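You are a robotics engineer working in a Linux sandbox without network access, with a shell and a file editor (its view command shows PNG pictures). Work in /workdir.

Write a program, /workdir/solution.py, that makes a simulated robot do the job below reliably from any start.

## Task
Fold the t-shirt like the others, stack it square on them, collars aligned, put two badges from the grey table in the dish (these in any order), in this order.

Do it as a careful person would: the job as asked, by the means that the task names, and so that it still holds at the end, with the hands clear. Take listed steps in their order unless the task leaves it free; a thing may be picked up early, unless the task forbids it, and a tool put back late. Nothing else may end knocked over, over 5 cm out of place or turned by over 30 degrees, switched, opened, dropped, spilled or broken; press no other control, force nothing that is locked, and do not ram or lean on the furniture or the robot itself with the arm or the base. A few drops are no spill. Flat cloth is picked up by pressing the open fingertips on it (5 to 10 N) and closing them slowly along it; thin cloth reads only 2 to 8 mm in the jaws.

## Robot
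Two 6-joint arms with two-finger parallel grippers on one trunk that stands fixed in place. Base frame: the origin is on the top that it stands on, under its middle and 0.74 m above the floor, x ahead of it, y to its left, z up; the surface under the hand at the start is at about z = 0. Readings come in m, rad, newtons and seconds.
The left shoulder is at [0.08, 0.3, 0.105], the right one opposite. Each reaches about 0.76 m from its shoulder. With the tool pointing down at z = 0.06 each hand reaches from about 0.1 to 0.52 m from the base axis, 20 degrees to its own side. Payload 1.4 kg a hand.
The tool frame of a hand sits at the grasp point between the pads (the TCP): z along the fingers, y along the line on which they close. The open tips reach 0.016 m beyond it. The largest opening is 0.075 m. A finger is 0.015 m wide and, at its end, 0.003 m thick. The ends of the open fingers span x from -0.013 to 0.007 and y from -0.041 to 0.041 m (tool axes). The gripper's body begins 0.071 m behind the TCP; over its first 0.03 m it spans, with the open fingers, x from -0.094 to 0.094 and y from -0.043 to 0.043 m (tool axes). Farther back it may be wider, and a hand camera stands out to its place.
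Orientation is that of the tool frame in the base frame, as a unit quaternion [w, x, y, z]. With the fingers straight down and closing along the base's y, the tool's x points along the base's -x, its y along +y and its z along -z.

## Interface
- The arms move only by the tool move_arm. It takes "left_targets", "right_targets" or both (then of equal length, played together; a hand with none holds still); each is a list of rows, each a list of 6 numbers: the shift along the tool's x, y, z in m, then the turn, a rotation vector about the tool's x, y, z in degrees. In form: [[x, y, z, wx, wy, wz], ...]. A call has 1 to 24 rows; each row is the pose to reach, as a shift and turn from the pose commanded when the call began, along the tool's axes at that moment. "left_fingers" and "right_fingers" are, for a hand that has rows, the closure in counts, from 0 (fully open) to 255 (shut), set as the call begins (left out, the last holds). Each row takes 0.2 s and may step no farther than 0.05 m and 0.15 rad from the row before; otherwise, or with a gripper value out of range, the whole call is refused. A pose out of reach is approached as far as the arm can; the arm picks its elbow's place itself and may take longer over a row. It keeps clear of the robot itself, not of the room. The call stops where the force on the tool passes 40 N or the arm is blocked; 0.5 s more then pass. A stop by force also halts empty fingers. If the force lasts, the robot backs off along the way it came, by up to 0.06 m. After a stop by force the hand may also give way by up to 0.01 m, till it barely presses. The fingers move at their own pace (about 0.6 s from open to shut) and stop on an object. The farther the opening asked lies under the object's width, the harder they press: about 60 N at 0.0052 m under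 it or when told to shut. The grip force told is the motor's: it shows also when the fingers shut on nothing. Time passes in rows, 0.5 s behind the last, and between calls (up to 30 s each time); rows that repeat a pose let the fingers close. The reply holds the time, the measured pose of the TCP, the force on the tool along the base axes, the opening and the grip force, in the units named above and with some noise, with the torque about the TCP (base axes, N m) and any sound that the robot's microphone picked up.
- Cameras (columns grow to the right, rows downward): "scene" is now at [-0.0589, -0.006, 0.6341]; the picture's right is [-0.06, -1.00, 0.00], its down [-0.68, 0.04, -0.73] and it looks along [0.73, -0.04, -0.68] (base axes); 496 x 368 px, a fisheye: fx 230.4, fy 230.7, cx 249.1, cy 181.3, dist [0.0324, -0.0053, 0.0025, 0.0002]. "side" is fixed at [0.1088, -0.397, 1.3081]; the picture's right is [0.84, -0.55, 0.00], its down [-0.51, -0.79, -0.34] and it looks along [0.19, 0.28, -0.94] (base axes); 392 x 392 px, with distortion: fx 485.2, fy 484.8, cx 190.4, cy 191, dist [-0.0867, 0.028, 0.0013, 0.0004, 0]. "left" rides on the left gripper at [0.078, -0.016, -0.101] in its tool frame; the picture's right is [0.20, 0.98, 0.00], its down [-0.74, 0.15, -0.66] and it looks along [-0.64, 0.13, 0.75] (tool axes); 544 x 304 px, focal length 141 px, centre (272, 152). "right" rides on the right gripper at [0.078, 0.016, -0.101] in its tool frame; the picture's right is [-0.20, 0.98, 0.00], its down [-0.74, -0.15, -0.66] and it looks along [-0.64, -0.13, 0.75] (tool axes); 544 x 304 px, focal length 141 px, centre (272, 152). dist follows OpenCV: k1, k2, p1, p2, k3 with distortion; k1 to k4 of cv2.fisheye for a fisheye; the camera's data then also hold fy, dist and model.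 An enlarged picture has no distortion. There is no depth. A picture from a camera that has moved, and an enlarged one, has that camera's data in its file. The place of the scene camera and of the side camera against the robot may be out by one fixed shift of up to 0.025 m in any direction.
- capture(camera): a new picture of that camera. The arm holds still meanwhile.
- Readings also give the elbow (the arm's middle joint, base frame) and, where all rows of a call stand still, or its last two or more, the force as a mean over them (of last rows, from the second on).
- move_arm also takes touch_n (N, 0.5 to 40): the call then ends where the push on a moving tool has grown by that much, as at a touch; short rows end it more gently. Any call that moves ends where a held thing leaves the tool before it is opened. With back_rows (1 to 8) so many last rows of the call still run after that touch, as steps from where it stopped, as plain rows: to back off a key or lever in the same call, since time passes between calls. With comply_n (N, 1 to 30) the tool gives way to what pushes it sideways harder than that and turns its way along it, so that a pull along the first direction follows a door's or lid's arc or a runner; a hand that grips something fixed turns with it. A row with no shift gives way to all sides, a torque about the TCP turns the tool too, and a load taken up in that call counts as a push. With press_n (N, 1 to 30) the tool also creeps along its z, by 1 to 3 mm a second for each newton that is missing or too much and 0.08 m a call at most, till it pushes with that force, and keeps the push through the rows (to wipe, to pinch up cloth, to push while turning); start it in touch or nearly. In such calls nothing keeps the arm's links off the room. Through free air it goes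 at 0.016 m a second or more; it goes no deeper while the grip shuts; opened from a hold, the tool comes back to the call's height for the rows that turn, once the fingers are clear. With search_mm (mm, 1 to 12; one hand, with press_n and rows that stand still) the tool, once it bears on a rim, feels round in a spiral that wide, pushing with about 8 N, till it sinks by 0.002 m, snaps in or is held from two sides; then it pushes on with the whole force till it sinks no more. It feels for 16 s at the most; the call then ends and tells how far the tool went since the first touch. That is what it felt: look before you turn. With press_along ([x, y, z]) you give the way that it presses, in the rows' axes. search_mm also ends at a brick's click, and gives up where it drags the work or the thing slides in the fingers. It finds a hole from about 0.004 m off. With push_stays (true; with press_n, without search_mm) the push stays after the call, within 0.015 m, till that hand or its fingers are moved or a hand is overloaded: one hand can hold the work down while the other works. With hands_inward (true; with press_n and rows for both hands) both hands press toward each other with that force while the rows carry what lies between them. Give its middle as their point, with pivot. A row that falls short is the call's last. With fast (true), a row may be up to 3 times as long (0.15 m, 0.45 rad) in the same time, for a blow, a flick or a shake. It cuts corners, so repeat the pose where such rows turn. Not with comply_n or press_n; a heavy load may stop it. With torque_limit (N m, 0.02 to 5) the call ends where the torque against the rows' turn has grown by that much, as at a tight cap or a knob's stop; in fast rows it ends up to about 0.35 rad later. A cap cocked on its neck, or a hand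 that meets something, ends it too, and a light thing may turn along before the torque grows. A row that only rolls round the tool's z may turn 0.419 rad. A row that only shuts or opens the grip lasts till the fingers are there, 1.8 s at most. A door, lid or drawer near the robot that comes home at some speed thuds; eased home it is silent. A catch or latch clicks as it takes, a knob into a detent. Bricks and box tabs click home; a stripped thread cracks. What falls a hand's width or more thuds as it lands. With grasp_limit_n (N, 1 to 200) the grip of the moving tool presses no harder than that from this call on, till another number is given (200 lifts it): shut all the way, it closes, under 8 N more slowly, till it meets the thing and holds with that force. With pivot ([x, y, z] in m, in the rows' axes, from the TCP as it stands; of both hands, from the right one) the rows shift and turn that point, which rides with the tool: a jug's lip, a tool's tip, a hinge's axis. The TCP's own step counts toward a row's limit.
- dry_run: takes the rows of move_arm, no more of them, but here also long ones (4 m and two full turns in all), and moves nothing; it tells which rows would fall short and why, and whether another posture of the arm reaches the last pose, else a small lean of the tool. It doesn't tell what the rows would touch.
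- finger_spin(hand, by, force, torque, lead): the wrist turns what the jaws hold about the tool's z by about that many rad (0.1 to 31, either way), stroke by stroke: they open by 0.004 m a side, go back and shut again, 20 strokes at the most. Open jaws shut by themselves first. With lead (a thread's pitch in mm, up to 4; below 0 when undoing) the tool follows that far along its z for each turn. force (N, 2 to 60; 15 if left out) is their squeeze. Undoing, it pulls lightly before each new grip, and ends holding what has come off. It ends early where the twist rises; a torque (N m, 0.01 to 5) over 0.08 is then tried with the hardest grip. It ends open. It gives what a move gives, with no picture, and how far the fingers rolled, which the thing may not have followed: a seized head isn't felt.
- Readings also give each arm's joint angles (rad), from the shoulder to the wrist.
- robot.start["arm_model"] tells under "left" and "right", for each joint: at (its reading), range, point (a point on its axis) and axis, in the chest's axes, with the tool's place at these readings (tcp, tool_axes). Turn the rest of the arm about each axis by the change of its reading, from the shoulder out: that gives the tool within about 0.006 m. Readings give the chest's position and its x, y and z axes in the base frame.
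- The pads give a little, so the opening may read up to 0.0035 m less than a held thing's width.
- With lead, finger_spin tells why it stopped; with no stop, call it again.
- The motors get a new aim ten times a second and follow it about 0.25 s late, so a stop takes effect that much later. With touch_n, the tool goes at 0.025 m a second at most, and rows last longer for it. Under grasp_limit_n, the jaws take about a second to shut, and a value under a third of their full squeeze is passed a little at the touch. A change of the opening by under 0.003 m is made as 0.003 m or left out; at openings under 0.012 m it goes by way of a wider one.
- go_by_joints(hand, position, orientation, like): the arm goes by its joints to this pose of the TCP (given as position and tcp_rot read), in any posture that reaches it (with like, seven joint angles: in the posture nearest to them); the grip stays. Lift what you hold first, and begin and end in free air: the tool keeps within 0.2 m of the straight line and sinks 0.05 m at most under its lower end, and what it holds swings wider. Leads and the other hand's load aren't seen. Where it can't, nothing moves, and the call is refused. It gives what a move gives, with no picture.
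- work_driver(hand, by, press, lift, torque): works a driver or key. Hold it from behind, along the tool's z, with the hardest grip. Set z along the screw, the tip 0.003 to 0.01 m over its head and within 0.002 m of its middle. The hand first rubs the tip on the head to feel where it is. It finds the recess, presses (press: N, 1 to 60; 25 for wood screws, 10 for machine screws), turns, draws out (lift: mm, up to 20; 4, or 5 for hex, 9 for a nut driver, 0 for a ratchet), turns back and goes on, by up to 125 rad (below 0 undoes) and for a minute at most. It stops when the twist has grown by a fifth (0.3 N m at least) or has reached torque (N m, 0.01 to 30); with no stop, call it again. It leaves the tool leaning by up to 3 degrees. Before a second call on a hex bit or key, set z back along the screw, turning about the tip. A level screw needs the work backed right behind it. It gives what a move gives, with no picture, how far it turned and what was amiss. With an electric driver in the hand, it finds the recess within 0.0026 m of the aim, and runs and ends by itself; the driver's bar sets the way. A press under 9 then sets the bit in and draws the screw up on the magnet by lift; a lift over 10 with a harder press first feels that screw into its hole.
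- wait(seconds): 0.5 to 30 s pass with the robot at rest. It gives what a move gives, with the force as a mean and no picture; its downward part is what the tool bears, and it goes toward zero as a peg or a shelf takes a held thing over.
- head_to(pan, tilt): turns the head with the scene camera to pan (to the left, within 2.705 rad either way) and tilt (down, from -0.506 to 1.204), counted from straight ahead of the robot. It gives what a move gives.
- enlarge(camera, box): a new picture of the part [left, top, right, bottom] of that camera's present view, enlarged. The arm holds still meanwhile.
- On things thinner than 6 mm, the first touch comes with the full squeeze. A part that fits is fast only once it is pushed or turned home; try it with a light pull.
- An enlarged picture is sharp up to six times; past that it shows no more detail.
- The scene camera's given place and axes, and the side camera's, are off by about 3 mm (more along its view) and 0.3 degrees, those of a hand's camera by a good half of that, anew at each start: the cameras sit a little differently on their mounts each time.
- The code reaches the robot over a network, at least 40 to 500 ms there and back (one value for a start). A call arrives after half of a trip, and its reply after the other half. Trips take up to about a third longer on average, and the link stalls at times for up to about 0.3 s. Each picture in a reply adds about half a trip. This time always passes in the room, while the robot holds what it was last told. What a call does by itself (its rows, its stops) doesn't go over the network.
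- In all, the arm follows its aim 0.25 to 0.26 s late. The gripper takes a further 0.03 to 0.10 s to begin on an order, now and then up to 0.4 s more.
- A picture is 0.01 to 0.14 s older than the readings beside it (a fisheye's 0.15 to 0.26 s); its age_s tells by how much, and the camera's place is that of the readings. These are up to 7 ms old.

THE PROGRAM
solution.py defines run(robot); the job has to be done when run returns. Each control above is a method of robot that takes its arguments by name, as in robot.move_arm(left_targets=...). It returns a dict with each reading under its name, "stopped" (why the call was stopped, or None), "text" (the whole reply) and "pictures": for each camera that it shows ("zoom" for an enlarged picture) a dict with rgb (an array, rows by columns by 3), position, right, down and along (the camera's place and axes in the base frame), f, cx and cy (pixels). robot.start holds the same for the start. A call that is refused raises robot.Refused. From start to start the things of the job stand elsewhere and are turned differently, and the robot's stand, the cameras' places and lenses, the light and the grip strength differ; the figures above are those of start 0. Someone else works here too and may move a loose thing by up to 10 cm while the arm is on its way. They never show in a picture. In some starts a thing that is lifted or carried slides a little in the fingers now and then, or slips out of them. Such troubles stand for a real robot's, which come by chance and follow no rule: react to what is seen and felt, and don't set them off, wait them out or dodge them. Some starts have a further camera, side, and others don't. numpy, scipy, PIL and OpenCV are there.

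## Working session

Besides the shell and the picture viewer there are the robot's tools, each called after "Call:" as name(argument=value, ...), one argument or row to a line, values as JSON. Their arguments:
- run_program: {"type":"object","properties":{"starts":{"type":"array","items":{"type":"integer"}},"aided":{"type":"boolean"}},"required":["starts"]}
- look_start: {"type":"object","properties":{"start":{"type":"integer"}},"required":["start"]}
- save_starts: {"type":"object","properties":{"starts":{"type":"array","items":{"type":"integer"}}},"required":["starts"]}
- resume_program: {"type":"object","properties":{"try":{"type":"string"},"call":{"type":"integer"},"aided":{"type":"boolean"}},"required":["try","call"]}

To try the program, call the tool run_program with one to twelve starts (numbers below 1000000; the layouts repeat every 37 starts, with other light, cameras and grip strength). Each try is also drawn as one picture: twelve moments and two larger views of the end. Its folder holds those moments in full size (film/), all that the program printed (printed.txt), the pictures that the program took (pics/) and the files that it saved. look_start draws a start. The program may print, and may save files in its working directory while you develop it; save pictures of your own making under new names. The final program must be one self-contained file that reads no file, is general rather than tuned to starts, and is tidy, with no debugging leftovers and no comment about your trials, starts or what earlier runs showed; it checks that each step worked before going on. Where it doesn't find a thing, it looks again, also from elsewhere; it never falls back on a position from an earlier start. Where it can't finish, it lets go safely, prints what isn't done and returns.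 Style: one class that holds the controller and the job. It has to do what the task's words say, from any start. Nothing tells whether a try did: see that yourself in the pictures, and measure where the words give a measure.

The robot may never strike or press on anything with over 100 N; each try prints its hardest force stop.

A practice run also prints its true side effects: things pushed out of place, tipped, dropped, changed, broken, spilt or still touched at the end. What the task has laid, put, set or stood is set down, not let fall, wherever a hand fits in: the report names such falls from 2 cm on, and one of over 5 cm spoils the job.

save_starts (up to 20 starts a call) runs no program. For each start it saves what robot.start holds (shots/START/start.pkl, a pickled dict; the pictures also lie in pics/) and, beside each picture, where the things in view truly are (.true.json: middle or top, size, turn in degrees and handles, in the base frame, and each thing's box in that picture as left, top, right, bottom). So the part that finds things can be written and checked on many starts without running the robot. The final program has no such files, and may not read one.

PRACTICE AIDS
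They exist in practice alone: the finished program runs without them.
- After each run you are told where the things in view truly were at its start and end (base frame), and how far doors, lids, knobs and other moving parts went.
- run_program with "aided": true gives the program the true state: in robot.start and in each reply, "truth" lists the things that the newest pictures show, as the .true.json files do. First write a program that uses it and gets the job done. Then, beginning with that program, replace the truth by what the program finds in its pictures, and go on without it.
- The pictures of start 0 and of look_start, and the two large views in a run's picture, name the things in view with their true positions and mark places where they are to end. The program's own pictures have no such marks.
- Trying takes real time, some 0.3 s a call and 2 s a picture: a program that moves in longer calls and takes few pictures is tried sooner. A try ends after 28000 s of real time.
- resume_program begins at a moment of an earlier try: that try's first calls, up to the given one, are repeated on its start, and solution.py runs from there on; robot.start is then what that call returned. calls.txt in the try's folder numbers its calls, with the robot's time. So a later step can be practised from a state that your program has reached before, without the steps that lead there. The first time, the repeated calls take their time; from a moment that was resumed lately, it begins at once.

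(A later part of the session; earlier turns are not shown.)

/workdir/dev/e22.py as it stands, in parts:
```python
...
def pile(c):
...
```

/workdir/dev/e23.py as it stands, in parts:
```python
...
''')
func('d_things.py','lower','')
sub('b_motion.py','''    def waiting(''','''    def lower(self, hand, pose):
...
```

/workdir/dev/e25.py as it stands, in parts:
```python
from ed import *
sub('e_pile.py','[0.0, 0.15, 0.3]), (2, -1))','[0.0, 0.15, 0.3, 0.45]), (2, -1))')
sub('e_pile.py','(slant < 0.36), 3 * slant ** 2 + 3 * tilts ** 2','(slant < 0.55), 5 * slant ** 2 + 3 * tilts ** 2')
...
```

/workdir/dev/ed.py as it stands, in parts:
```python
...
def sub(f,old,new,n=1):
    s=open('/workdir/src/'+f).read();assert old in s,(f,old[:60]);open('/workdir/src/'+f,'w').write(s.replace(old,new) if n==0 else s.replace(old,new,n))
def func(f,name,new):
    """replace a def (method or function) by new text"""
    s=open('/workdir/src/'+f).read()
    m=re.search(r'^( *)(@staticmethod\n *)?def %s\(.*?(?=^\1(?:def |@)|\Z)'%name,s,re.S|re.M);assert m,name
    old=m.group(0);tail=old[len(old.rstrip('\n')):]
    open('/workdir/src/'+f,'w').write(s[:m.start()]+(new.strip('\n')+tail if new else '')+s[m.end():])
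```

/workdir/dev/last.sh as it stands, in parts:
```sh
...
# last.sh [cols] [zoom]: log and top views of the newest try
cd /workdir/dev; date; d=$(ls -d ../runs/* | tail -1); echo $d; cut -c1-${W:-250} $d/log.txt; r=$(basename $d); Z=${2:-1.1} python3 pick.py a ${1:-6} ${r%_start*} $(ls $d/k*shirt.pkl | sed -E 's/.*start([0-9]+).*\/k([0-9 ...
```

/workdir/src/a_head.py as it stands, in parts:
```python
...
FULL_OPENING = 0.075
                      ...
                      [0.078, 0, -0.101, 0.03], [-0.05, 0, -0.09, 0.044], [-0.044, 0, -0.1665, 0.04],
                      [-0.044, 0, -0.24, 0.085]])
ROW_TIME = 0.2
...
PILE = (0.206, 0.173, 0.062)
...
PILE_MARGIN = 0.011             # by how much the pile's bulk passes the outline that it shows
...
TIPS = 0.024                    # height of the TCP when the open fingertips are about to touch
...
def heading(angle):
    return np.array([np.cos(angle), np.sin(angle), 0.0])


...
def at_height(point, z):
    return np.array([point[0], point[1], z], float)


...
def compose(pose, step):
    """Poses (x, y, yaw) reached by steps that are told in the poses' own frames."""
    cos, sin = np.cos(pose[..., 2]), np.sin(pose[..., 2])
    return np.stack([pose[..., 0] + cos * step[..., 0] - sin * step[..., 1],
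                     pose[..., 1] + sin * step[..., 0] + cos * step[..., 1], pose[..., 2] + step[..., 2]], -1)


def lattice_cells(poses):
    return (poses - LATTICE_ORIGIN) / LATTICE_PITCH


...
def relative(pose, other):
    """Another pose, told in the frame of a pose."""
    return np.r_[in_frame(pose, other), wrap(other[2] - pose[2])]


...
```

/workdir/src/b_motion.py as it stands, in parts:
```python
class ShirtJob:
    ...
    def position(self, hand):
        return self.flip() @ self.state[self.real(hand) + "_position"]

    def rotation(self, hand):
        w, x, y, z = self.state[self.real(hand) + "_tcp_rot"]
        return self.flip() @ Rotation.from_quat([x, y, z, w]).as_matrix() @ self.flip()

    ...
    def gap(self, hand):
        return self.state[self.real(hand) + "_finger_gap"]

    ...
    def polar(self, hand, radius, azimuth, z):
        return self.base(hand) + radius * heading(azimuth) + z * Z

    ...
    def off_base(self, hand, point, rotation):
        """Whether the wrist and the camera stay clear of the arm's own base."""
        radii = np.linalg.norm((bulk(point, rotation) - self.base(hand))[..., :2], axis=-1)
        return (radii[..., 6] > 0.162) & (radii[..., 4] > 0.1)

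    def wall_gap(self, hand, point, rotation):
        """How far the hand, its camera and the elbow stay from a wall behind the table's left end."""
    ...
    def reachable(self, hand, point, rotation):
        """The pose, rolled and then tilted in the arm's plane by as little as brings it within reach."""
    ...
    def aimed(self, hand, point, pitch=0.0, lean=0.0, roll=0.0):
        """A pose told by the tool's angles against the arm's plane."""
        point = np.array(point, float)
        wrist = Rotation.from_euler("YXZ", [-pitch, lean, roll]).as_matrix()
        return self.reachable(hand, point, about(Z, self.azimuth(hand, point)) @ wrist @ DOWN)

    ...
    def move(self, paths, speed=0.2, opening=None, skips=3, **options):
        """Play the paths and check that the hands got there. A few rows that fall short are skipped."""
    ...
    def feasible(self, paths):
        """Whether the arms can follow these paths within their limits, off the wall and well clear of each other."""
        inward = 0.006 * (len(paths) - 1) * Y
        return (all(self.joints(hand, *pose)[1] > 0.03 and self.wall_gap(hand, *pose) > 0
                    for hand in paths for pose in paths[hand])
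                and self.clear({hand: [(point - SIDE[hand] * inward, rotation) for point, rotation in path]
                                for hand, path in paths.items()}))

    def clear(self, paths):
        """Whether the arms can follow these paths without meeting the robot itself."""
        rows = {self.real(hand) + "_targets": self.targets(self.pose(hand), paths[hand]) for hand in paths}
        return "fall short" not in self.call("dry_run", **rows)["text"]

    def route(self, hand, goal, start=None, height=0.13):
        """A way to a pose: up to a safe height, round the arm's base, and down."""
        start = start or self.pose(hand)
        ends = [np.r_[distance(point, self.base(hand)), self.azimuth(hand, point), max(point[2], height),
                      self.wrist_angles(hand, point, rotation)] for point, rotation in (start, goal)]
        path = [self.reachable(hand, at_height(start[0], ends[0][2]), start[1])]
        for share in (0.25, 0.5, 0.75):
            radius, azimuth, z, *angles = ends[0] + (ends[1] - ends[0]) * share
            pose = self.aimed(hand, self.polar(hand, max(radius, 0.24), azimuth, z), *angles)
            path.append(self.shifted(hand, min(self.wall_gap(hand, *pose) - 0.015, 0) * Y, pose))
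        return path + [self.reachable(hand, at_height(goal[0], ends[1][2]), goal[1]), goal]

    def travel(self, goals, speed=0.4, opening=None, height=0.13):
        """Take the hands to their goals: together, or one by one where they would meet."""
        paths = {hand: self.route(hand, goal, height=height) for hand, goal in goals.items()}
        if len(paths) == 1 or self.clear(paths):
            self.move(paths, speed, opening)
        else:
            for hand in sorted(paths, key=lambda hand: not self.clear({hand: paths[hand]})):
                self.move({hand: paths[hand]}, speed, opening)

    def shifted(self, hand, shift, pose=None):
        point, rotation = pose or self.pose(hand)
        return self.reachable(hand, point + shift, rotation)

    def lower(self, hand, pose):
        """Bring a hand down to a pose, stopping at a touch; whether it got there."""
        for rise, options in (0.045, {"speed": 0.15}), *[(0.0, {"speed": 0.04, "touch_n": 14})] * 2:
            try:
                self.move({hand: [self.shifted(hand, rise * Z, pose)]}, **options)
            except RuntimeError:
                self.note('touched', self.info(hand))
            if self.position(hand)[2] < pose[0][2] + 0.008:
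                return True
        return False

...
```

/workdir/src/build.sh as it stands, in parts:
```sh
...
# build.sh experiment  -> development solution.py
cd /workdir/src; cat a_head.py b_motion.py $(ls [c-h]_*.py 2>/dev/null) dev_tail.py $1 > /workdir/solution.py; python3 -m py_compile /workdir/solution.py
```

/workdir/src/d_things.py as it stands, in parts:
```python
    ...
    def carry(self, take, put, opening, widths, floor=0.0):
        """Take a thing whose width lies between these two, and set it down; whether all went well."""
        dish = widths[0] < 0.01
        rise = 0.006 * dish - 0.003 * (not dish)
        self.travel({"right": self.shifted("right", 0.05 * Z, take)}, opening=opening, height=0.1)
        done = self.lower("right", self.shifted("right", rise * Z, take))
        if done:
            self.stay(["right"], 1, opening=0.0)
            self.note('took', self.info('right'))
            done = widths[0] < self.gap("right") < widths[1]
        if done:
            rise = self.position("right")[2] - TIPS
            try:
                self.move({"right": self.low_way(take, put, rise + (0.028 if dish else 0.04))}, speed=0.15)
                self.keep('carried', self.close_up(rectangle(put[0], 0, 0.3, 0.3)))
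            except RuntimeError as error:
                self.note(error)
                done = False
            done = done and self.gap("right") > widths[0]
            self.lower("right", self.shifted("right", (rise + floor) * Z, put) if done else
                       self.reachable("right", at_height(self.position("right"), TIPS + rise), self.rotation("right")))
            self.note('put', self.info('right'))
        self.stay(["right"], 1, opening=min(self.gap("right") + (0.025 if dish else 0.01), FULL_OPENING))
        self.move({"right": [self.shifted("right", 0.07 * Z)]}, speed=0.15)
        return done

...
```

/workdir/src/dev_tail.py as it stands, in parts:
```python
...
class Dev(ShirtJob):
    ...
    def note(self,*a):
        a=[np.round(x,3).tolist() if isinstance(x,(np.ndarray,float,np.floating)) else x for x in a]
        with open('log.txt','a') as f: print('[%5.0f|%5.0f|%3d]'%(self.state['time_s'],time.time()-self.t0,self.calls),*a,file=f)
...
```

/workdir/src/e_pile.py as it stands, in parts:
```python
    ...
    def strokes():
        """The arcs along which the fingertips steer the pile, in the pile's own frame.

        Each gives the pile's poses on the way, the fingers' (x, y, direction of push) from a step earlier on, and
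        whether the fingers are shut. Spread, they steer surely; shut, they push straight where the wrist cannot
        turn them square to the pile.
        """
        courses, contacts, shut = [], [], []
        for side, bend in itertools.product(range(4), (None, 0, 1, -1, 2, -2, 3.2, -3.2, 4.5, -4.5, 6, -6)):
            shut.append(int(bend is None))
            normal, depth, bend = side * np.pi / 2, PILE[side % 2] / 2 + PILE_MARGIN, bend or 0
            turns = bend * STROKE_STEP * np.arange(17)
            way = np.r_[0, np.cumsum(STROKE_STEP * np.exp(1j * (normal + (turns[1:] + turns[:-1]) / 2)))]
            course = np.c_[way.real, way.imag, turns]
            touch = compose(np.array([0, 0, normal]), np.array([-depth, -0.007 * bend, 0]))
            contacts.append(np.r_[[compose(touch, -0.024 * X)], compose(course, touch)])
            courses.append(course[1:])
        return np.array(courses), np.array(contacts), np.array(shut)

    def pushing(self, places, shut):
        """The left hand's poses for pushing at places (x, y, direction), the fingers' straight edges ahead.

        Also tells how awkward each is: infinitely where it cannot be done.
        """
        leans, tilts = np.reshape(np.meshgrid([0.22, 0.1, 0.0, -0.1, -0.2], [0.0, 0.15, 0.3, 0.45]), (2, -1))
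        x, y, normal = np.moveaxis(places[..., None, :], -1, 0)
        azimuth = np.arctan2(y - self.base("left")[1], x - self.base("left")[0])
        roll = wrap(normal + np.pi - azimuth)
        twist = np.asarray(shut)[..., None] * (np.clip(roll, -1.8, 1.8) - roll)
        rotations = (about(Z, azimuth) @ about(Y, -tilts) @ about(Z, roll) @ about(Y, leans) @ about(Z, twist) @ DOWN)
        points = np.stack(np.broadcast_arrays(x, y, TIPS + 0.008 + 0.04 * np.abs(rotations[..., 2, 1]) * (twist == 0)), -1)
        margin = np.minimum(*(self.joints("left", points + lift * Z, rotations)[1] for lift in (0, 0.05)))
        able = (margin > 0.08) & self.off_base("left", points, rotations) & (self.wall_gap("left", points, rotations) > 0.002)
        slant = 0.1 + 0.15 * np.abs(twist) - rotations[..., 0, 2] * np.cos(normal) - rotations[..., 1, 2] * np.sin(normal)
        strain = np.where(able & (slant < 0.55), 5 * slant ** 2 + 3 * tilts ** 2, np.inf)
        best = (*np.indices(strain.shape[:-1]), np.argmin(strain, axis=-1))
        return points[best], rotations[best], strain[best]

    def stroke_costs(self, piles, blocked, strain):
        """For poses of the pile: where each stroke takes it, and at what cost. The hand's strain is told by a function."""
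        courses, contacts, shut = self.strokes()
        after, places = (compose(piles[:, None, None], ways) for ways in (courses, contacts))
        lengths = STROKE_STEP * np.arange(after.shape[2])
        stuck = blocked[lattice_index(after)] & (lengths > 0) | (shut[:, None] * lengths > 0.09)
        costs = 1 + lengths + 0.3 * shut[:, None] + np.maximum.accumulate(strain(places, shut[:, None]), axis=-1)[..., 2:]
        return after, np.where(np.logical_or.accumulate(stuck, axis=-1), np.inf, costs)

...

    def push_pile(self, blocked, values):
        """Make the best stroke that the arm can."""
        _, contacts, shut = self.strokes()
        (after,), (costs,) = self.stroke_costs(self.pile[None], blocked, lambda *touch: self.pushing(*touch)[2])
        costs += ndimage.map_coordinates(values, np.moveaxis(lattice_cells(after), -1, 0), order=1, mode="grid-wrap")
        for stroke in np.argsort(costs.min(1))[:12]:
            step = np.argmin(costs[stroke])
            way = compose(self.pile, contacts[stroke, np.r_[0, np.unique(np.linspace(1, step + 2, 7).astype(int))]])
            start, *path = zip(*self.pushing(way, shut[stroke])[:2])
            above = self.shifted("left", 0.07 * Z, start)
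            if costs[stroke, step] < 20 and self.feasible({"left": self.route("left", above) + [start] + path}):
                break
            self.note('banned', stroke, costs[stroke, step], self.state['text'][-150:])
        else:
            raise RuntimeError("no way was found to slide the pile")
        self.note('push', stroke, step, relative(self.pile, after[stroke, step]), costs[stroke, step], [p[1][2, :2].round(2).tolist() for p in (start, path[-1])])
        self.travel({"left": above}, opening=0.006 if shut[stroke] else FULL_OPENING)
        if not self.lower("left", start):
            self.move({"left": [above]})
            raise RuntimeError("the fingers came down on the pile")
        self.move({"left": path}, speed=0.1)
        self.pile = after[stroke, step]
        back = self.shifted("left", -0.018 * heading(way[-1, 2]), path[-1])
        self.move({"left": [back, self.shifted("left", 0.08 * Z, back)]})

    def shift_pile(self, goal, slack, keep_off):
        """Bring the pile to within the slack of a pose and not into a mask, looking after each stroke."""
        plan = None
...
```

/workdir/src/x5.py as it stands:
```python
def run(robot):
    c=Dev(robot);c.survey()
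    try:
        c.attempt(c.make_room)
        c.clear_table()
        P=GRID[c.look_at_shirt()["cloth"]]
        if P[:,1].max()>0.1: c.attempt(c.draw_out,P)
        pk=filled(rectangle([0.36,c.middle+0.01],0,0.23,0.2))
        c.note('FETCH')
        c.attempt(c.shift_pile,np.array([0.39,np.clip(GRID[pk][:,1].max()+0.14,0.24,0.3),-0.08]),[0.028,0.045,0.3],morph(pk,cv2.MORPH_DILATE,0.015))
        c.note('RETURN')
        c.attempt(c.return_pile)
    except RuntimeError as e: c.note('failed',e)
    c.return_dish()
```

```bash
cd /workdir/dev; cat ed.py; cat > /tmp/e.py <<'E'
import sys; sys.path.insert(0,'/workdir/dev')
from ed import *
sub('a_head.py',"""                      [-0.044, 0, -0.24, 0.085]])""","""                      [-0.044, 0, -0.24, 0.085], [-0.08, 0.029, -0.085, 0.016], [-0.08, -0.029, -0.085, 0.016]])""")
sub('b_motion.py',"""            pose = self.aimed(hand, self.polar(hand, max(radius, 0.24), azimuth, z), *angles)
            path.append(self.shifted(hand, min(self.wall_gap(hand, *pose) - 0.015, 0) * Y, pose))
""","""            path.append(self.off_wall(hand, self.aimed(hand, self.polar(hand, max(radius, 0.24), azimuth, z), *angles), 0.025))
""")
sub('b_motion.py',"""    def lower(self, hand, pose):""","""    def off_wall(self, hand, pose, gap):
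        return self.shifted(hand, min(self.wall_gap(hand, *pose) - gap, 0) * Y, pose)

    def lower(self, hand, pose):""")
sub('b_motion.py',"""        if len(paths) == 1 or self.clear(paths):
            self.move(paths, speed, opening)""","""        if any(self.wall_gap(hand, *goal) < 0.03 for hand, goal in goals.items()):
            speed = min(speed, 0.15)
        if len(paths) == 1 or self.clear(paths):
            self.move(paths, speed, opening)""")
sub('e_pile.py',"""normal, depth, bend = side * np.pi / 2, PILE[side % 2] / 2 + PILE_MARGIN, bend or 0""","""normal, depth, bend = side * np.pi / 2, PILE[side % 2] / 2 + PILE_MARGIN, (bend or 0) * (0.72, 0.9)[side % 2]""")
sub('e_pile.py',"TIPS + 0.008 + 0.04 * np.abs","TIPS + 0.04 * np.abs")
sub('e_pile.py',"""        able = (margin > 0.08) & self.off_base("left", points, rotations) & (self.wall_gap("left", points, rotations) > 0.002)
""","""        gap = self.wall_gap("left", points, rotations)
        able = (margin > 0.08) & self.off_base("left", points, rotations) & (gap > 0.005)
""")
sub('e_pile.py',"5 * slant ** 2 + 3 * tilts ** 2, np.inf)","5 * slant ** 2 + 3 * tilts ** 2 + 50 * np.maximum(0.028 - gap, 0), np.inf)")
sub('e_pile.py',"""        costs = 1 + lengths + 0.3 * shut[:, None] + np.maximum""","""        costs = 1 + lengths + 0.4 * courses[..., 2] ** 2 + 0.3 * shut[:, None]
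        costs = costs + np.maximum""")
func('e_pile.py','push_pile','''    def push_pile(self, blocked, values):
        """Make the best stroke that the arm can, beginning well behind the pile, whose lower shirts may stand out."""
        _, contacts, shut = self.strokes()
        (after,), (costs,) = self.stroke_costs(self.pile[None], blocked, lambda *touch: self.pushing(*touch)[2])
        costs += ndimage.map_coordinates(values, np.moveaxis(lattice_cells(after), -1, 0), order=1, mode="grid-wrap")
        for stroke, behind in itertools.product(np.argsort(costs.min(1))[:12], (0.025, 0.012, 0.0)):
            step = np.argmin(costs[stroke])
            way = compose(self.pile, contacts[stroke, np.r_[0, np.unique(np.linspace(1, step + 2, 7).astype(int))]])
            way[0] = compose(way[0], -behind * X)
            points, rotations, strain = self.pushing(way, shut[stroke])
            start, *path = zip(points, rotations)
            above = self.shifted("left", 0.08 * Z, start)
            if (costs[stroke, step] < 20 and (not behind or strain[0] < strain[1] + 0.8)
                    and self.feasible({"left": self.route("left", above) + [start] + path})):
                break
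        else:
            raise RuntimeError("no way was found to slide the pile")
        self.note('push', stroke, step, behind, relative(self.pile, after[stroke, step]), costs[stroke, step], [p[1][2, :2].round(2).tolist() for p in (start, path[-1])], self.wall_gap('left', *start))
        self.travel({"left": above}, opening=0.006 if shut[stroke] else FULL_OPENING)
        if not self.lower("left", start):
            self.move({"left": [above]})
            raise RuntimeError("the fingers came down on the pile")
        self.move({"left": path}, speed=0.1)
        self.pile = after[stroke, step]
        back = self.off_wall("left", self.shifted("left", -0.018 * heading(way[-1, 2]), path[-1]), 0.005)
        self.move({"left": [back, self.shifted("left", 0.08 * Z, back)]})
''')
sub('d_things.py',"""            self.lower("right", self.shifted("right", (rise + floor) * Z, put) if done else
                       self.reachable("right", at_height(self.position("right"), TIPS + rise), self.rotation("right")))
""","""            if done:
                self.lower("right", self.shifted("right", (rise + floor) * Z, put))
            elif self.gap("right") > widths[0]:
                self.lower("right", self.shifted("right", (TIPS + rise - self.position("right")[2]) * Z))
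""")
E
python3 /tmp/e.py; /workdir/src/build.sh x5.py; cat t_mdp.py; time python3 t_mdp.py 34 20 2 9 1 13 21 26 25 6
```

```text
import re
def sub(f,old,new,n=1):
    s=open('/workdir/src/'+f).read();assert old in s,(f,old[:60]);open('/workdir/src/'+f,'w').write(s.replace(old,new) if n==0 else s.replace(old,new,n))
def func(f,name,new):
    """replace a def (method or function) by new text"""
    s=open('/workdir/src/'+f).read()
    m=re.search(r'^( *)(@staticmethod\n *)?def %s\(.*?(?=^\1(?:def |@)|\Z)'%name,s,re.S|re.M);assert m,name
    old=m.group(0);tail=old[len(old.rstrip('\n')):]
    open('/workdir/src/'+f,'w').write(s[:m.start()]+(new.strip('\n')+tail if new else '')+s[m.end():])
from lib import *
from lay import truth
import time
np.set_printoptions(precision=2,suppress=True,linewidth=200)
from scipy.spatial.transform import Rotation
assert np.allclose(S.about([1,2,3],0.7),Rotation.from_rotvec(0.7*S.unit([1,2,3])).as_matrix())
G=S.GRID;L=pickle.load(open('layouts.pkl','rb'));rng=np.random.default_rng(0)
for s in map(int,sys.argv[1:]):
    far,le,ri,home=L[s];home=np.array(home)
    c=job({});c.table_far,c.table_left=far,le;c.middle=max(float(np.clip(home[1]-0.38,-0.05,-0.02)),ri+0.41)
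    none=np.zeros(G.shape[:2],bool);pk=S.filled(S.rectangle([0.36,c.middle+0.01],0,0.23,0.2))
    spread=S.morph(S.shirt_shape(np.array([c.hem_line()-0.02,c.middle,0.])),cv2.MORPH_DILATE,0.025)
    legs=[(np.array([0.28,min(c.middle+0.335,le-0.19),0]),[0.035,0.022,0.25],none)] if S.area(spread&S.filled(S.rectangle(home,home[2],0.228,0.195)))>0.001 else []
    legs+=[(np.array([0.39,np.clip(G[pk][:,1].max()+0.14,0.24,0.3),-0.08]),[0.028,0.045,0.3],S.morph(pk,cv2.MORPH_DILATE,0.015)),(home,[0.025,0.025,0.25],none)]
    t0=time.time();plans=[c.plan_pushes(*l) for l in legs];t=(time.time()-t0)/len(legs);out=[]
    for rep in range(6):
        c.pile=home+rng.normal(0,1,3)*[0.003,0.003,0.02];ns=''
        for (goal,slack,_),(bl,V) in zip(legs,plans):
            for k in range(14):
                if c.miss(c.pile,goal,slack)<1: break
                (after,),(costs,)=c.stroke_costs(c.pile[None],bl,lambda *q:c.pushing(*q)[2])
                costs+=S.ndimage.map_coordinates(V,np.moveaxis(S.lattice_cells(after),-1,0),order=1,mode='grid-wrap')
                i=np.unravel_index(np.argmin(costs),costs.shape)
                if os.environ.get('V') and rep<int(os.environ['V']): print('   ',c.pile,'side',i[0]//12,'kind',i[0]%12,'n',i[1]+1,'cost %.2f'%costs[i],after[i])
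                if costs[i]>20: k='X';break
                c.pile=after[i]+rng.normal(0,1,3)*[0.007,0.007,0.07]
            ns+='%s/'%k
        out.append(ns[:-1])
    print(s,far,le,home,'%.1fs'%t,*out,flush=True)
34 0.548 0.436 [0.27 0.23 0.02] 6.1s 0/4/3 0/11/4 0/4/2 0/10/X 0/6/2 0/9/3
20 0.496 0.488 [0.3  0.21 0.  ] 6.0s 1/6/1 1/3/2 3/10/1 2/7/1 1/4/1 1/5/1
2 0.596 0.484 [ 0.39  0.15 -0.16] 6.4s 2/3/1 2/6/1 2/4/1 3/7/1 2/4/1 2/5/1
9 0.594 0.484 [ 0.4   0.27 -0.53] 6.2s 1/5/2 3/4/2 3/5/2 3/3/3 4/6/2 1/3/2
1 0.548 0.834 [ 0.29  0.64 -0.47] 7.4s 3/3 3/4 2/3 2/3 3/4 3/3
13 0.546 0.834 [0.38 0.61 0.04] 7.1s 1/1 1/1 1/1 1/1 1/1 1/1
21 0.652 0.836 [0.17 0.56 2.8 ] 7.3s 4/4 4/5 4/5 4/4 4/4 7/5
26 0.65 0.838 [0.25 0.58 2.93] 8.2s 4/5 4/6 4/4 4/4 4/5 4/6
25 0.644 0.734 [0.27 0.36 2.95] 7.5s 7/4 5/5 7/6 5/4 5/4 5/6
6 0.544 0.536 [0.32 0.26 0.45] 5.9s 2/3/2 2/4/2 2/3/2 2/4/2 2/6/2 1/5/2
real	3m3.305s
user	3m0.072s
sys	0m3.322s
```

Call:
run_program(
  starts=[34,20,2,1,13,21,26,6],
  aided=true,
)

```text
start 34: the program ran to its end; ended at 195 s after 121 calls; force stops 2, the hardest at 50 N; side effects: none; picture: runs/051_start34/film.png
truly, at the start (base frame, m): yellow t-shirt middle [0.311, -0.186, 0.022], its own corners (two of the hem, then the upper outer ends) [[0.364, -0.17, 0.003], [0.306, -0.191, 0.002], [0.287, -0.12, 0.001], [0.338, -0.306, 0.002]], the middle of its top edge [0.26, -0.214, 0.002], 22% lying open; badge middle [0.397, -0.503, 0.008], turned 148.0 degrees; badge dish top [0.072, -0.529, 0.004], turned 22.0 degrees; badge middle [0.393, -0.348, 0.008], turned 13.0 degrees; dish middle [0.072, -0.529, 0.015], turned 22.0 degrees; folded yellow t-shirt middle [0.264, 0.234, 0.052], turned 90.0 degrees; folded yellow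 t-shirt middle [0.256, 0.229, 0.031], turned 91.0 degrees; folded yellow t-shirt middle [0.264, 0.237, 0.01], turned 89.0 degrees; fire extinguisher middle [0.801, 0.359, 0.07], turned 0.0 degrees
truly, at the end (base frame, m): yellow t-shirt middle [0.311, -0.186, 0.022], its own corners (two of the hem, then the upper outer ends) [[0.364, -0.17, 0.003], [0.306, -0.191, 0.002], [0.287, -0.12, 0.001], [0.338, -0.306, 0.002]], the middle of its top edge [0.26, -0.214, 0.002], 22% lying open; badge middle [0.397, -0.503, 0.008], turned 148.0 degrees; badge dish top [0.072, -0.529, 0.004], turned 22.0 degrees; badge middle [0.393, -0.348, 0.008], turned 13.0 degrees; folded yellow t-shirt middle [0.282, 0.227, 0.052], turned 93.0 degrees; folded yellow t-shirt middle [0.277, 0.227, 0.031], turned 94.0 degrees; folded yellow t-shirt middle [0.277, 0.227, 0.01], turned 94.0 degrees; dish middle [0.072, -0.529, 0.015], turned 22.0 degrees
shift_pile: the arm stopped: stopped in row 6 (left hand): the force on the tool passed its limit at 40 N (the readings are from after the stop); the commanded pose is now the measured one
shift_pile: the arm stopped: stopped in row 5 (left hand): the force on the tool passed its limit at 50 N (the readings are from after the stop); the commanded pose is now the measured one

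start 20: the program ran to its end; ended at 183 s after 110 calls; force stops 0; side effects: none; picture: runs/051_start20/film.png
truly, at the start (base frame, m): yellow t-shirt middle [0.289, -0.139, 0.022], its own corners (two of the hem, then the upper outer ends) [[0.34, -0.116, 0.003], [0.285, -0.145, 0.002], [0.257, -0.077, 0.001], [0.332, -0.254, 0.002]], the middle of its top edge [0.243, -0.174, 0.002], 22% lying open; badge middle [0.285, -0.534, 0.008], turned -165.0 degrees; badge dish top [0.104, -0.546, 0.004], turned -5.0 degrees; badge middle [0.455, -0.304, 0.008], turned -90.0 degrees; dish middle [0.104, -0.546, 0.015], turned -5.0 degrees; folded yellow t-shirt middle [0.292, 0.211, 0.052], turned 90.0 degrees; folded yellow t-shirt middle [0.284, 0.205, 0.031], turned 92.0 degrees; folded yellow t-shirt middle [0.292, 0.213, 0.01], turned 89.0 degrees; fire extinguisher middle [0.751, 0.409, 0.07], turned 0.0 degrees
truly, at the end (base frame, m): yellow t-shirt middle [0.289, -0.139, 0.022], its own corners (two of the hem, then the upper outer ends) [[0.34, -0.116, 0.003], [0.285, -0.145, 0.002], [0.257, -0.077, 0.001], [0.332, -0.254, 0.002]], the middle of its top edge [0.243, -0.174, 0.002], 22% lying open; badge middle [0.437, -0.383, 0.008], turned 180.0 degrees; badge dish top [0.104, -0.546, 0.004], turned -5.0 degrees; badge middle [0.285, -0.534, 0.008], turned -165.0 degrees; folded yellow t-shirt middle [0.291, 0.212, 0.052], turned 86.0 degrees; folded yellow t-shirt middle [0.288, 0.218, 0.031], turned 88.0 degrees; folded yellow t-shirt middle [0.289, 0.219, 0.01], turned 88.0 degrees

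start 2: the program ran to its end; ended at 177 s after 100 calls; force stops 0; side effects: none; picture: runs/051_start2/film.png
truly, at the start (base frame, m): yellow t-shirt middle [0.424, -0.139, 0.022], its own corners (two of the hem, then the upper outer ends) [[0.479, -0.13, 0.003], [0.419, -0.143, 0.002], [0.409, -0.07, 0.001], [0.436, -0.261, 0.002]], the middle of its top edge [0.371, -0.16, 0.002], 22% lying open; badge middle [0.214, -0.575, 0.008], turned -122.0 degrees; badge dish top [0.007, -0.527, 0.004], turned 41.0 degrees; badge middle [0.539, -0.418, 0.008], turned 176.0 degrees; folded yellow t-shirt middle [0.382, 0.147, 0.052], turned 79.0 degrees; folded yellow t-shirt middle [0.376, 0.15, 0.031], turned 80.0 degrees; dish middle [0.007, -0.527, 0.015], turned 41.0 degrees; folded yellow t-shirt middle [0.383, 0.154, 0.01], turned 78.0 degrees
truly, at the end (base frame, m): yellow t-shirt middle [0.424, -0.139, 0.022], its own corners (two of the hem, then the upper outer ends) [[0.479, -0.13, 0.003], [0.419, -0.143, 0.002], [0.409, -0.07, 0.001], [0.436, -0.261, 0.002]], the middle of its top edge [0.371, -0.16, 0.002], 22% lying open; badge middle [0.214, -0.575, 0.008], turned -122.0 degrees; badge dish top [0.007, -0.527, 0.004], turned 41.0 degrees; badge middle [0.539, -0.418, 0.008], turned 176.0 degrees; folded yellow t-shirt middle [0.376, 0.146, 0.052], turned 86.0 degrees; folded yellow t-shirt middle [0.374, 0.153, 0.031], turned 85.0 degrees; folded yellow t-shirt middle [0.375, 0.153, 0.01], turned 85.0 degrees

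start 1: the program ran to its end; ended at 308 s after 170 calls; force stops 3, the hardest at 40 N; side effects: shirt pile was pushed out of place; picture: runs/051_start1/film.png
truly, at the start (base frame, m): yellow t-shirt middle [0.327, 0.207, 0.022], its own corners (two of the hem, then the upper outer ends) [[0.366, 0.247, 0.003], [0.325, 0.2, 0.002], [0.274, 0.253, 0.001], [0.409, 0.115, 0.001]], the middle of its top edge [0.296, 0.158, 0.002], 21% lying open; badge middle [0.219, -0.21, 0.008], turned 29.0 degrees; badge dish top [0.24, -0.051, 0.004], turned -53.0 degrees; badge middle [0.348, -0.262, 0.008], turned 105.0 degrees; dish middle [0.24, -0.051, 0.015], turned -53.0 degrees; folded yellow t-shirt middle [0.286, 0.646, 0.052], turned 63.0 degrees; folded yellow t-shirt middle [0.281, 0.64, 0.031], turned 64.0 degrees; folded yellow t-shirt middle [0.289, 0.643, 0.01], turned 62.0 degrees
truly, at the end (base frame, m): yellow t-shirt middle [0.38, 0.057, 0.014], its own corners (two of the hem, then the upper outer ends) [[0.384, 0.119, 0.013], [0.395, 0.145, 0.001], [0.364, 0.166, 0.001], [0.262, -0.191, 0.01]], the middle of its top edge [0.421, 0.006, 0.001], 36% lying open; badge middle [0.379, -0.278, 0.008], turned 177.0 degrees; badge dish top [0.243, -0.055, 0.01], turned -55.0 degrees; badge middle [0.477, -0.278, 0.008], turned -3.0 degrees; folded yellow t-shirt middle [0.373, 0.493, 0.052], turned 119.0 degrees; folded yellow t-shirt middle [0.362, 0.496, 0.031], turned 117.0 degrees; folded yellow t-shirt middle [0.359, 0.498, 0.01], turned 114.0 degrees; dish middle [0.242, -0.055, 0.021], turned -55.0 degrees
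shift_pile: the arm stopped: stopped in row 8 (left hand): the force on the tool passed its limit at 40 N (the readings are from after the stop); the commanded pose is now the measured one
shift_pile: the arm stopped: stopped in row 9 (left hand): the force on the tool passed its limit at 40 N (the readings are from after the stop); the commanded pose is now the measured one
shift_pile: the arm stopped: stopped in row 4 (left hand): the force on the tool passed its limit at 40 N (the readings are from after the stop); the commanded pose is now the measured one

start 13: the program ran to its end; ended at 194 s after 124 calls; force stops 0; side effects: badge dish was pushed out of place; picture: runs/051_start13/film.png
truly, at the start (base frame, m): yellow t-shirt middle [0.327, 0.248, 0.022], its own corners (two of the hem, then the upper outer ends) [[0.378, 0.27, 0.003], [0.322, 0.243, 0.002], [0.296, 0.311, 0.001], [0.367, 0.132, 0.002]], the middle of its top edge [0.28, 0.215, 0.002], 22% lying open; badge middle [0.489, -0.145, 0.008], turned -15.0 degrees; badge dish top [0.331, 0.026, 0.004], turned -179.0 degrees; badge middle [0.461, 0.058, 0.008], turned 19.0 degrees; dish middle [0.331, 0.026, 0.015], turned -179.0 degrees; folded yellow t-shirt middle [0.37, 0.605, 0.031], turned 93.0 degrees; folded yellow t-shirt middle [0.377, 0.612, 0.052], turned 92.0 degrees; folded yellow t-shirt middle [0.376, 0.613, 0.01], turned 90.0 degrees
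truly, at the end (base frame, m): yellow t-shirt middle [0.316, 0.129, 0.012], its own corners (two of the hem, then the upper outer ends) [[0.328, 0.102, 0.016], [0.415, 0.25, 0.019], [0.446, 0.28, 0.003], [0.32, 0.021, 0.001]], the middle of its top edge [0.402, 0.164, 0.01], 32% lying open; badge middle [0.459, -0.279, 0.008], turned 1.0 degrees; badge dish top [0.333, 0.028, 0.019], turned -174.0 degrees; badge middle [0.368, -0.248, 0.008], turned -3.0 degrees; folded yellow t-shirt middle [0.357, 0.598, 0.052], turned 91.0 degrees; folded yellow t-shirt middle [0.348, 0.6, 0.031], turned 90.0 degrees; folded yellow t-shirt middle [0.351, 0.601, 0.01], turned 90.0 degrees; dish middle [0.335, 0.027, 0.03], turned -174.0 degrees

start 21: the program ran to its end; ended at 423 s after 230 calls; force stops 0; side effects: none; picture: runs/051_start21/film.png
truly, at the start (base frame, m): yellow t-shirt middle [0.235, -0.192, 0.022], its own corners (two of the hem, then the upper outer ends) [[0.188, -0.221, 0.003], [0.238, -0.186, 0.002], [0.275, -0.249, 0.001], [0.177, -0.083, 0.002]], the middle of its top edge [0.276, -0.151, 0.002], 22% lying open; badge middle [0.112, 0.069, 0.008], turned 140.0 degrees; badge dish top [0.434, 0.166, 0.004], turned 101.0 degrees; badge middle [0.278, 0.271, 0.008], turned 132.0 degrees; dish middle [0.434, 0.166, 0.015], turned 101.0 degrees; folded yellow t-shirt middle [0.175, -0.559, 0.052], turned -71.0 degrees; folded yellow t-shirt middle [0.179, -0.554, 0.031], turned -70.0 degrees; folded yellow t-shirt middle [0.176, -0.559, 0.01], turned -72.0 degrees
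truly, at the end (base frame, m): yellow t-shirt middle [0.33, 0.08, 0.016], its own corners (two of the hem, then the upper outer ends) [[0.249, 0.067, 0.011], [0.302, -0.019, 0.013], [0.456, -0.086, 0.003], [0.252, 0.181, 0.001]], the middle of its top edge [0.322, -0.031, 0.002], 30% lying open; badge middle [0.383, 0.279, 0.008], turned 179.0 degrees; badge dish top [0.442, 0.156, 0.007], turned 97.0 degrees; badge middle [0.477, 0.279, 0.008], turned 178.0 degrees; folded yellow t-shirt middle [0.178, -0.567, 0.052], turned -65.0 degrees; folded yellow t-shirt middle [0.181, -0.573, 0.031], turned -65.0 degrees; folded yellow t-shirt middle [0.181, -0.573, 0.01], turned -65.0 degrees

start 26: the program ran to its end; ended at 380 s after 237 calls; force stops 0; side effects: none; picture: runs/051_start26/film.png
truly, at the start (base frame, m): yellow t-shirt middle [0.23, -0.252, 0.022], its own corners (two of the hem, then the upper outer ends) [[0.184, -0.284, 0.003], [0.233, -0.245, 0.002], [0.273, -0.307, 0.001], [0.166, -0.147, 0.002]], the middle of its top edge [0.268, -0.209, 0.002], 22% lying open; badge middle [0.155, 0.149, 0.008], turned -168.0 degrees; badge dish top [0.481, 0.26, 0.004], turned 132.0 degrees; badge middle [0.153, 0.057, 0.008], turned -4.0 degrees; dish middle [0.481, 0.26, 0.015], turned 132.0 degrees; folded yellow t-shirt middle [0.258, -0.571, 0.052], turned -78.0 degrees; folded yellow t-shirt middle [0.263, -0.561, 0.031], turned -77.0 degrees; folded yellow t-shirt middle [0.26, -0.567, 0.01], turned -79.0 degrees
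truly, at the end (base frame, m): yellow t-shirt middle [0.351, 0.051, 0.015], its own corners (two of the hem, then the upper outer ends) [[0.254, 0.028, 0.013], [0.469, -0.044, 0.001], [0.403, -0.096, 0.006], [0.271, 0.204, 0.001]], the middle of its top edge [0.389, -0.027, 0.028], 29% lying open; badge middle [0.374, 0.279, 0.008], turned -179.0 degrees; badge dish top [0.478, 0.267, 0.012], turned 135.0 degrees; badge middle [0.32, 0.209, 0.009], turned 1.0 degrees; folded yellow t-shirt middle [0.258, -0.581, 0.052], turned -69.0 degrees; folded yellow t-shirt middle [0.264, -0.581, 0.031], turned -69.0 degrees; folded yellow t-shirt middle [0.264, -0.583, 0.01], turned -67.0 degrees; dish middle [0.479, 0.267, 0.023], turned 135.0 degrees

start 6: the program ran to its end; ended at 203 s after 125 calls; force stops 0; side effects: none; picture: runs/051_start6/film.png
truly, at the start (base frame, m): yellow t-shirt middle [0.263, -0.038, 0.022], its own corners (two of the hem, then the upper outer ends) [[0.316, -0.019, 0.003], [0.259, -0.043, 0.002], [0.236, 0.027, 0.001], [0.297, -0.156, 0.002]], the middle of its top edge [0.214, -0.069, 0.002], 22% lying open; badge middle [0.416, -0.609, 0.008], turned 145.0 degrees; badge dish top [0.145, -0.516, 0.004], turned -31.0 degrees; badge middle [0.42, -0.301, 0.008], turned -175.0 degrees; folded yellow t-shirt middle [0.315, 0.256, 0.052], turned 114.0 degrees; dish middle [0.145, -0.516, 0.015], turned -31.0 degrees; folded yellow t-shirt middle [0.312, 0.254, 0.031], turned 115.0 degrees; folded yellow t-shirt middle [0.315, 0.26, 0.01], turned 112.0 degrees; fire extinguisher middle [0.801, 0.459, 0.07], turned 0.0 degrees
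truly, at the end (base frame, m): yellow t-shirt middle [0.263, -0.037, 0.021], its own corners (two of the hem, then the upper outer ends) [[0.317, -0.019, 0.003], [0.259, -0.043, 0.002], [0.236, 0.027, 0.001], [0.297, -0.156, 0.001]], the middle of its top edge [0.214, -0.068, 0.002], 22% lying open; badge middle [0.419, -0.379, 0.008], turned -178.0 degrees; badge dish top [0.145, -0.516, 0.004], turned -31.0 degrees; badge middle [0.416, -0.609, 0.008], turned 145.0 degrees; folded yellow t-shirt middle [0.321, 0.252, 0.052], turned 115.0 degrees; folded yellow t-shirt middle [0.317, 0.256, 0.031], turned 113.0 degrees; folded yellow t-shirt middle [0.318, 0.256, 0.01], turned 113.0 degrees
```

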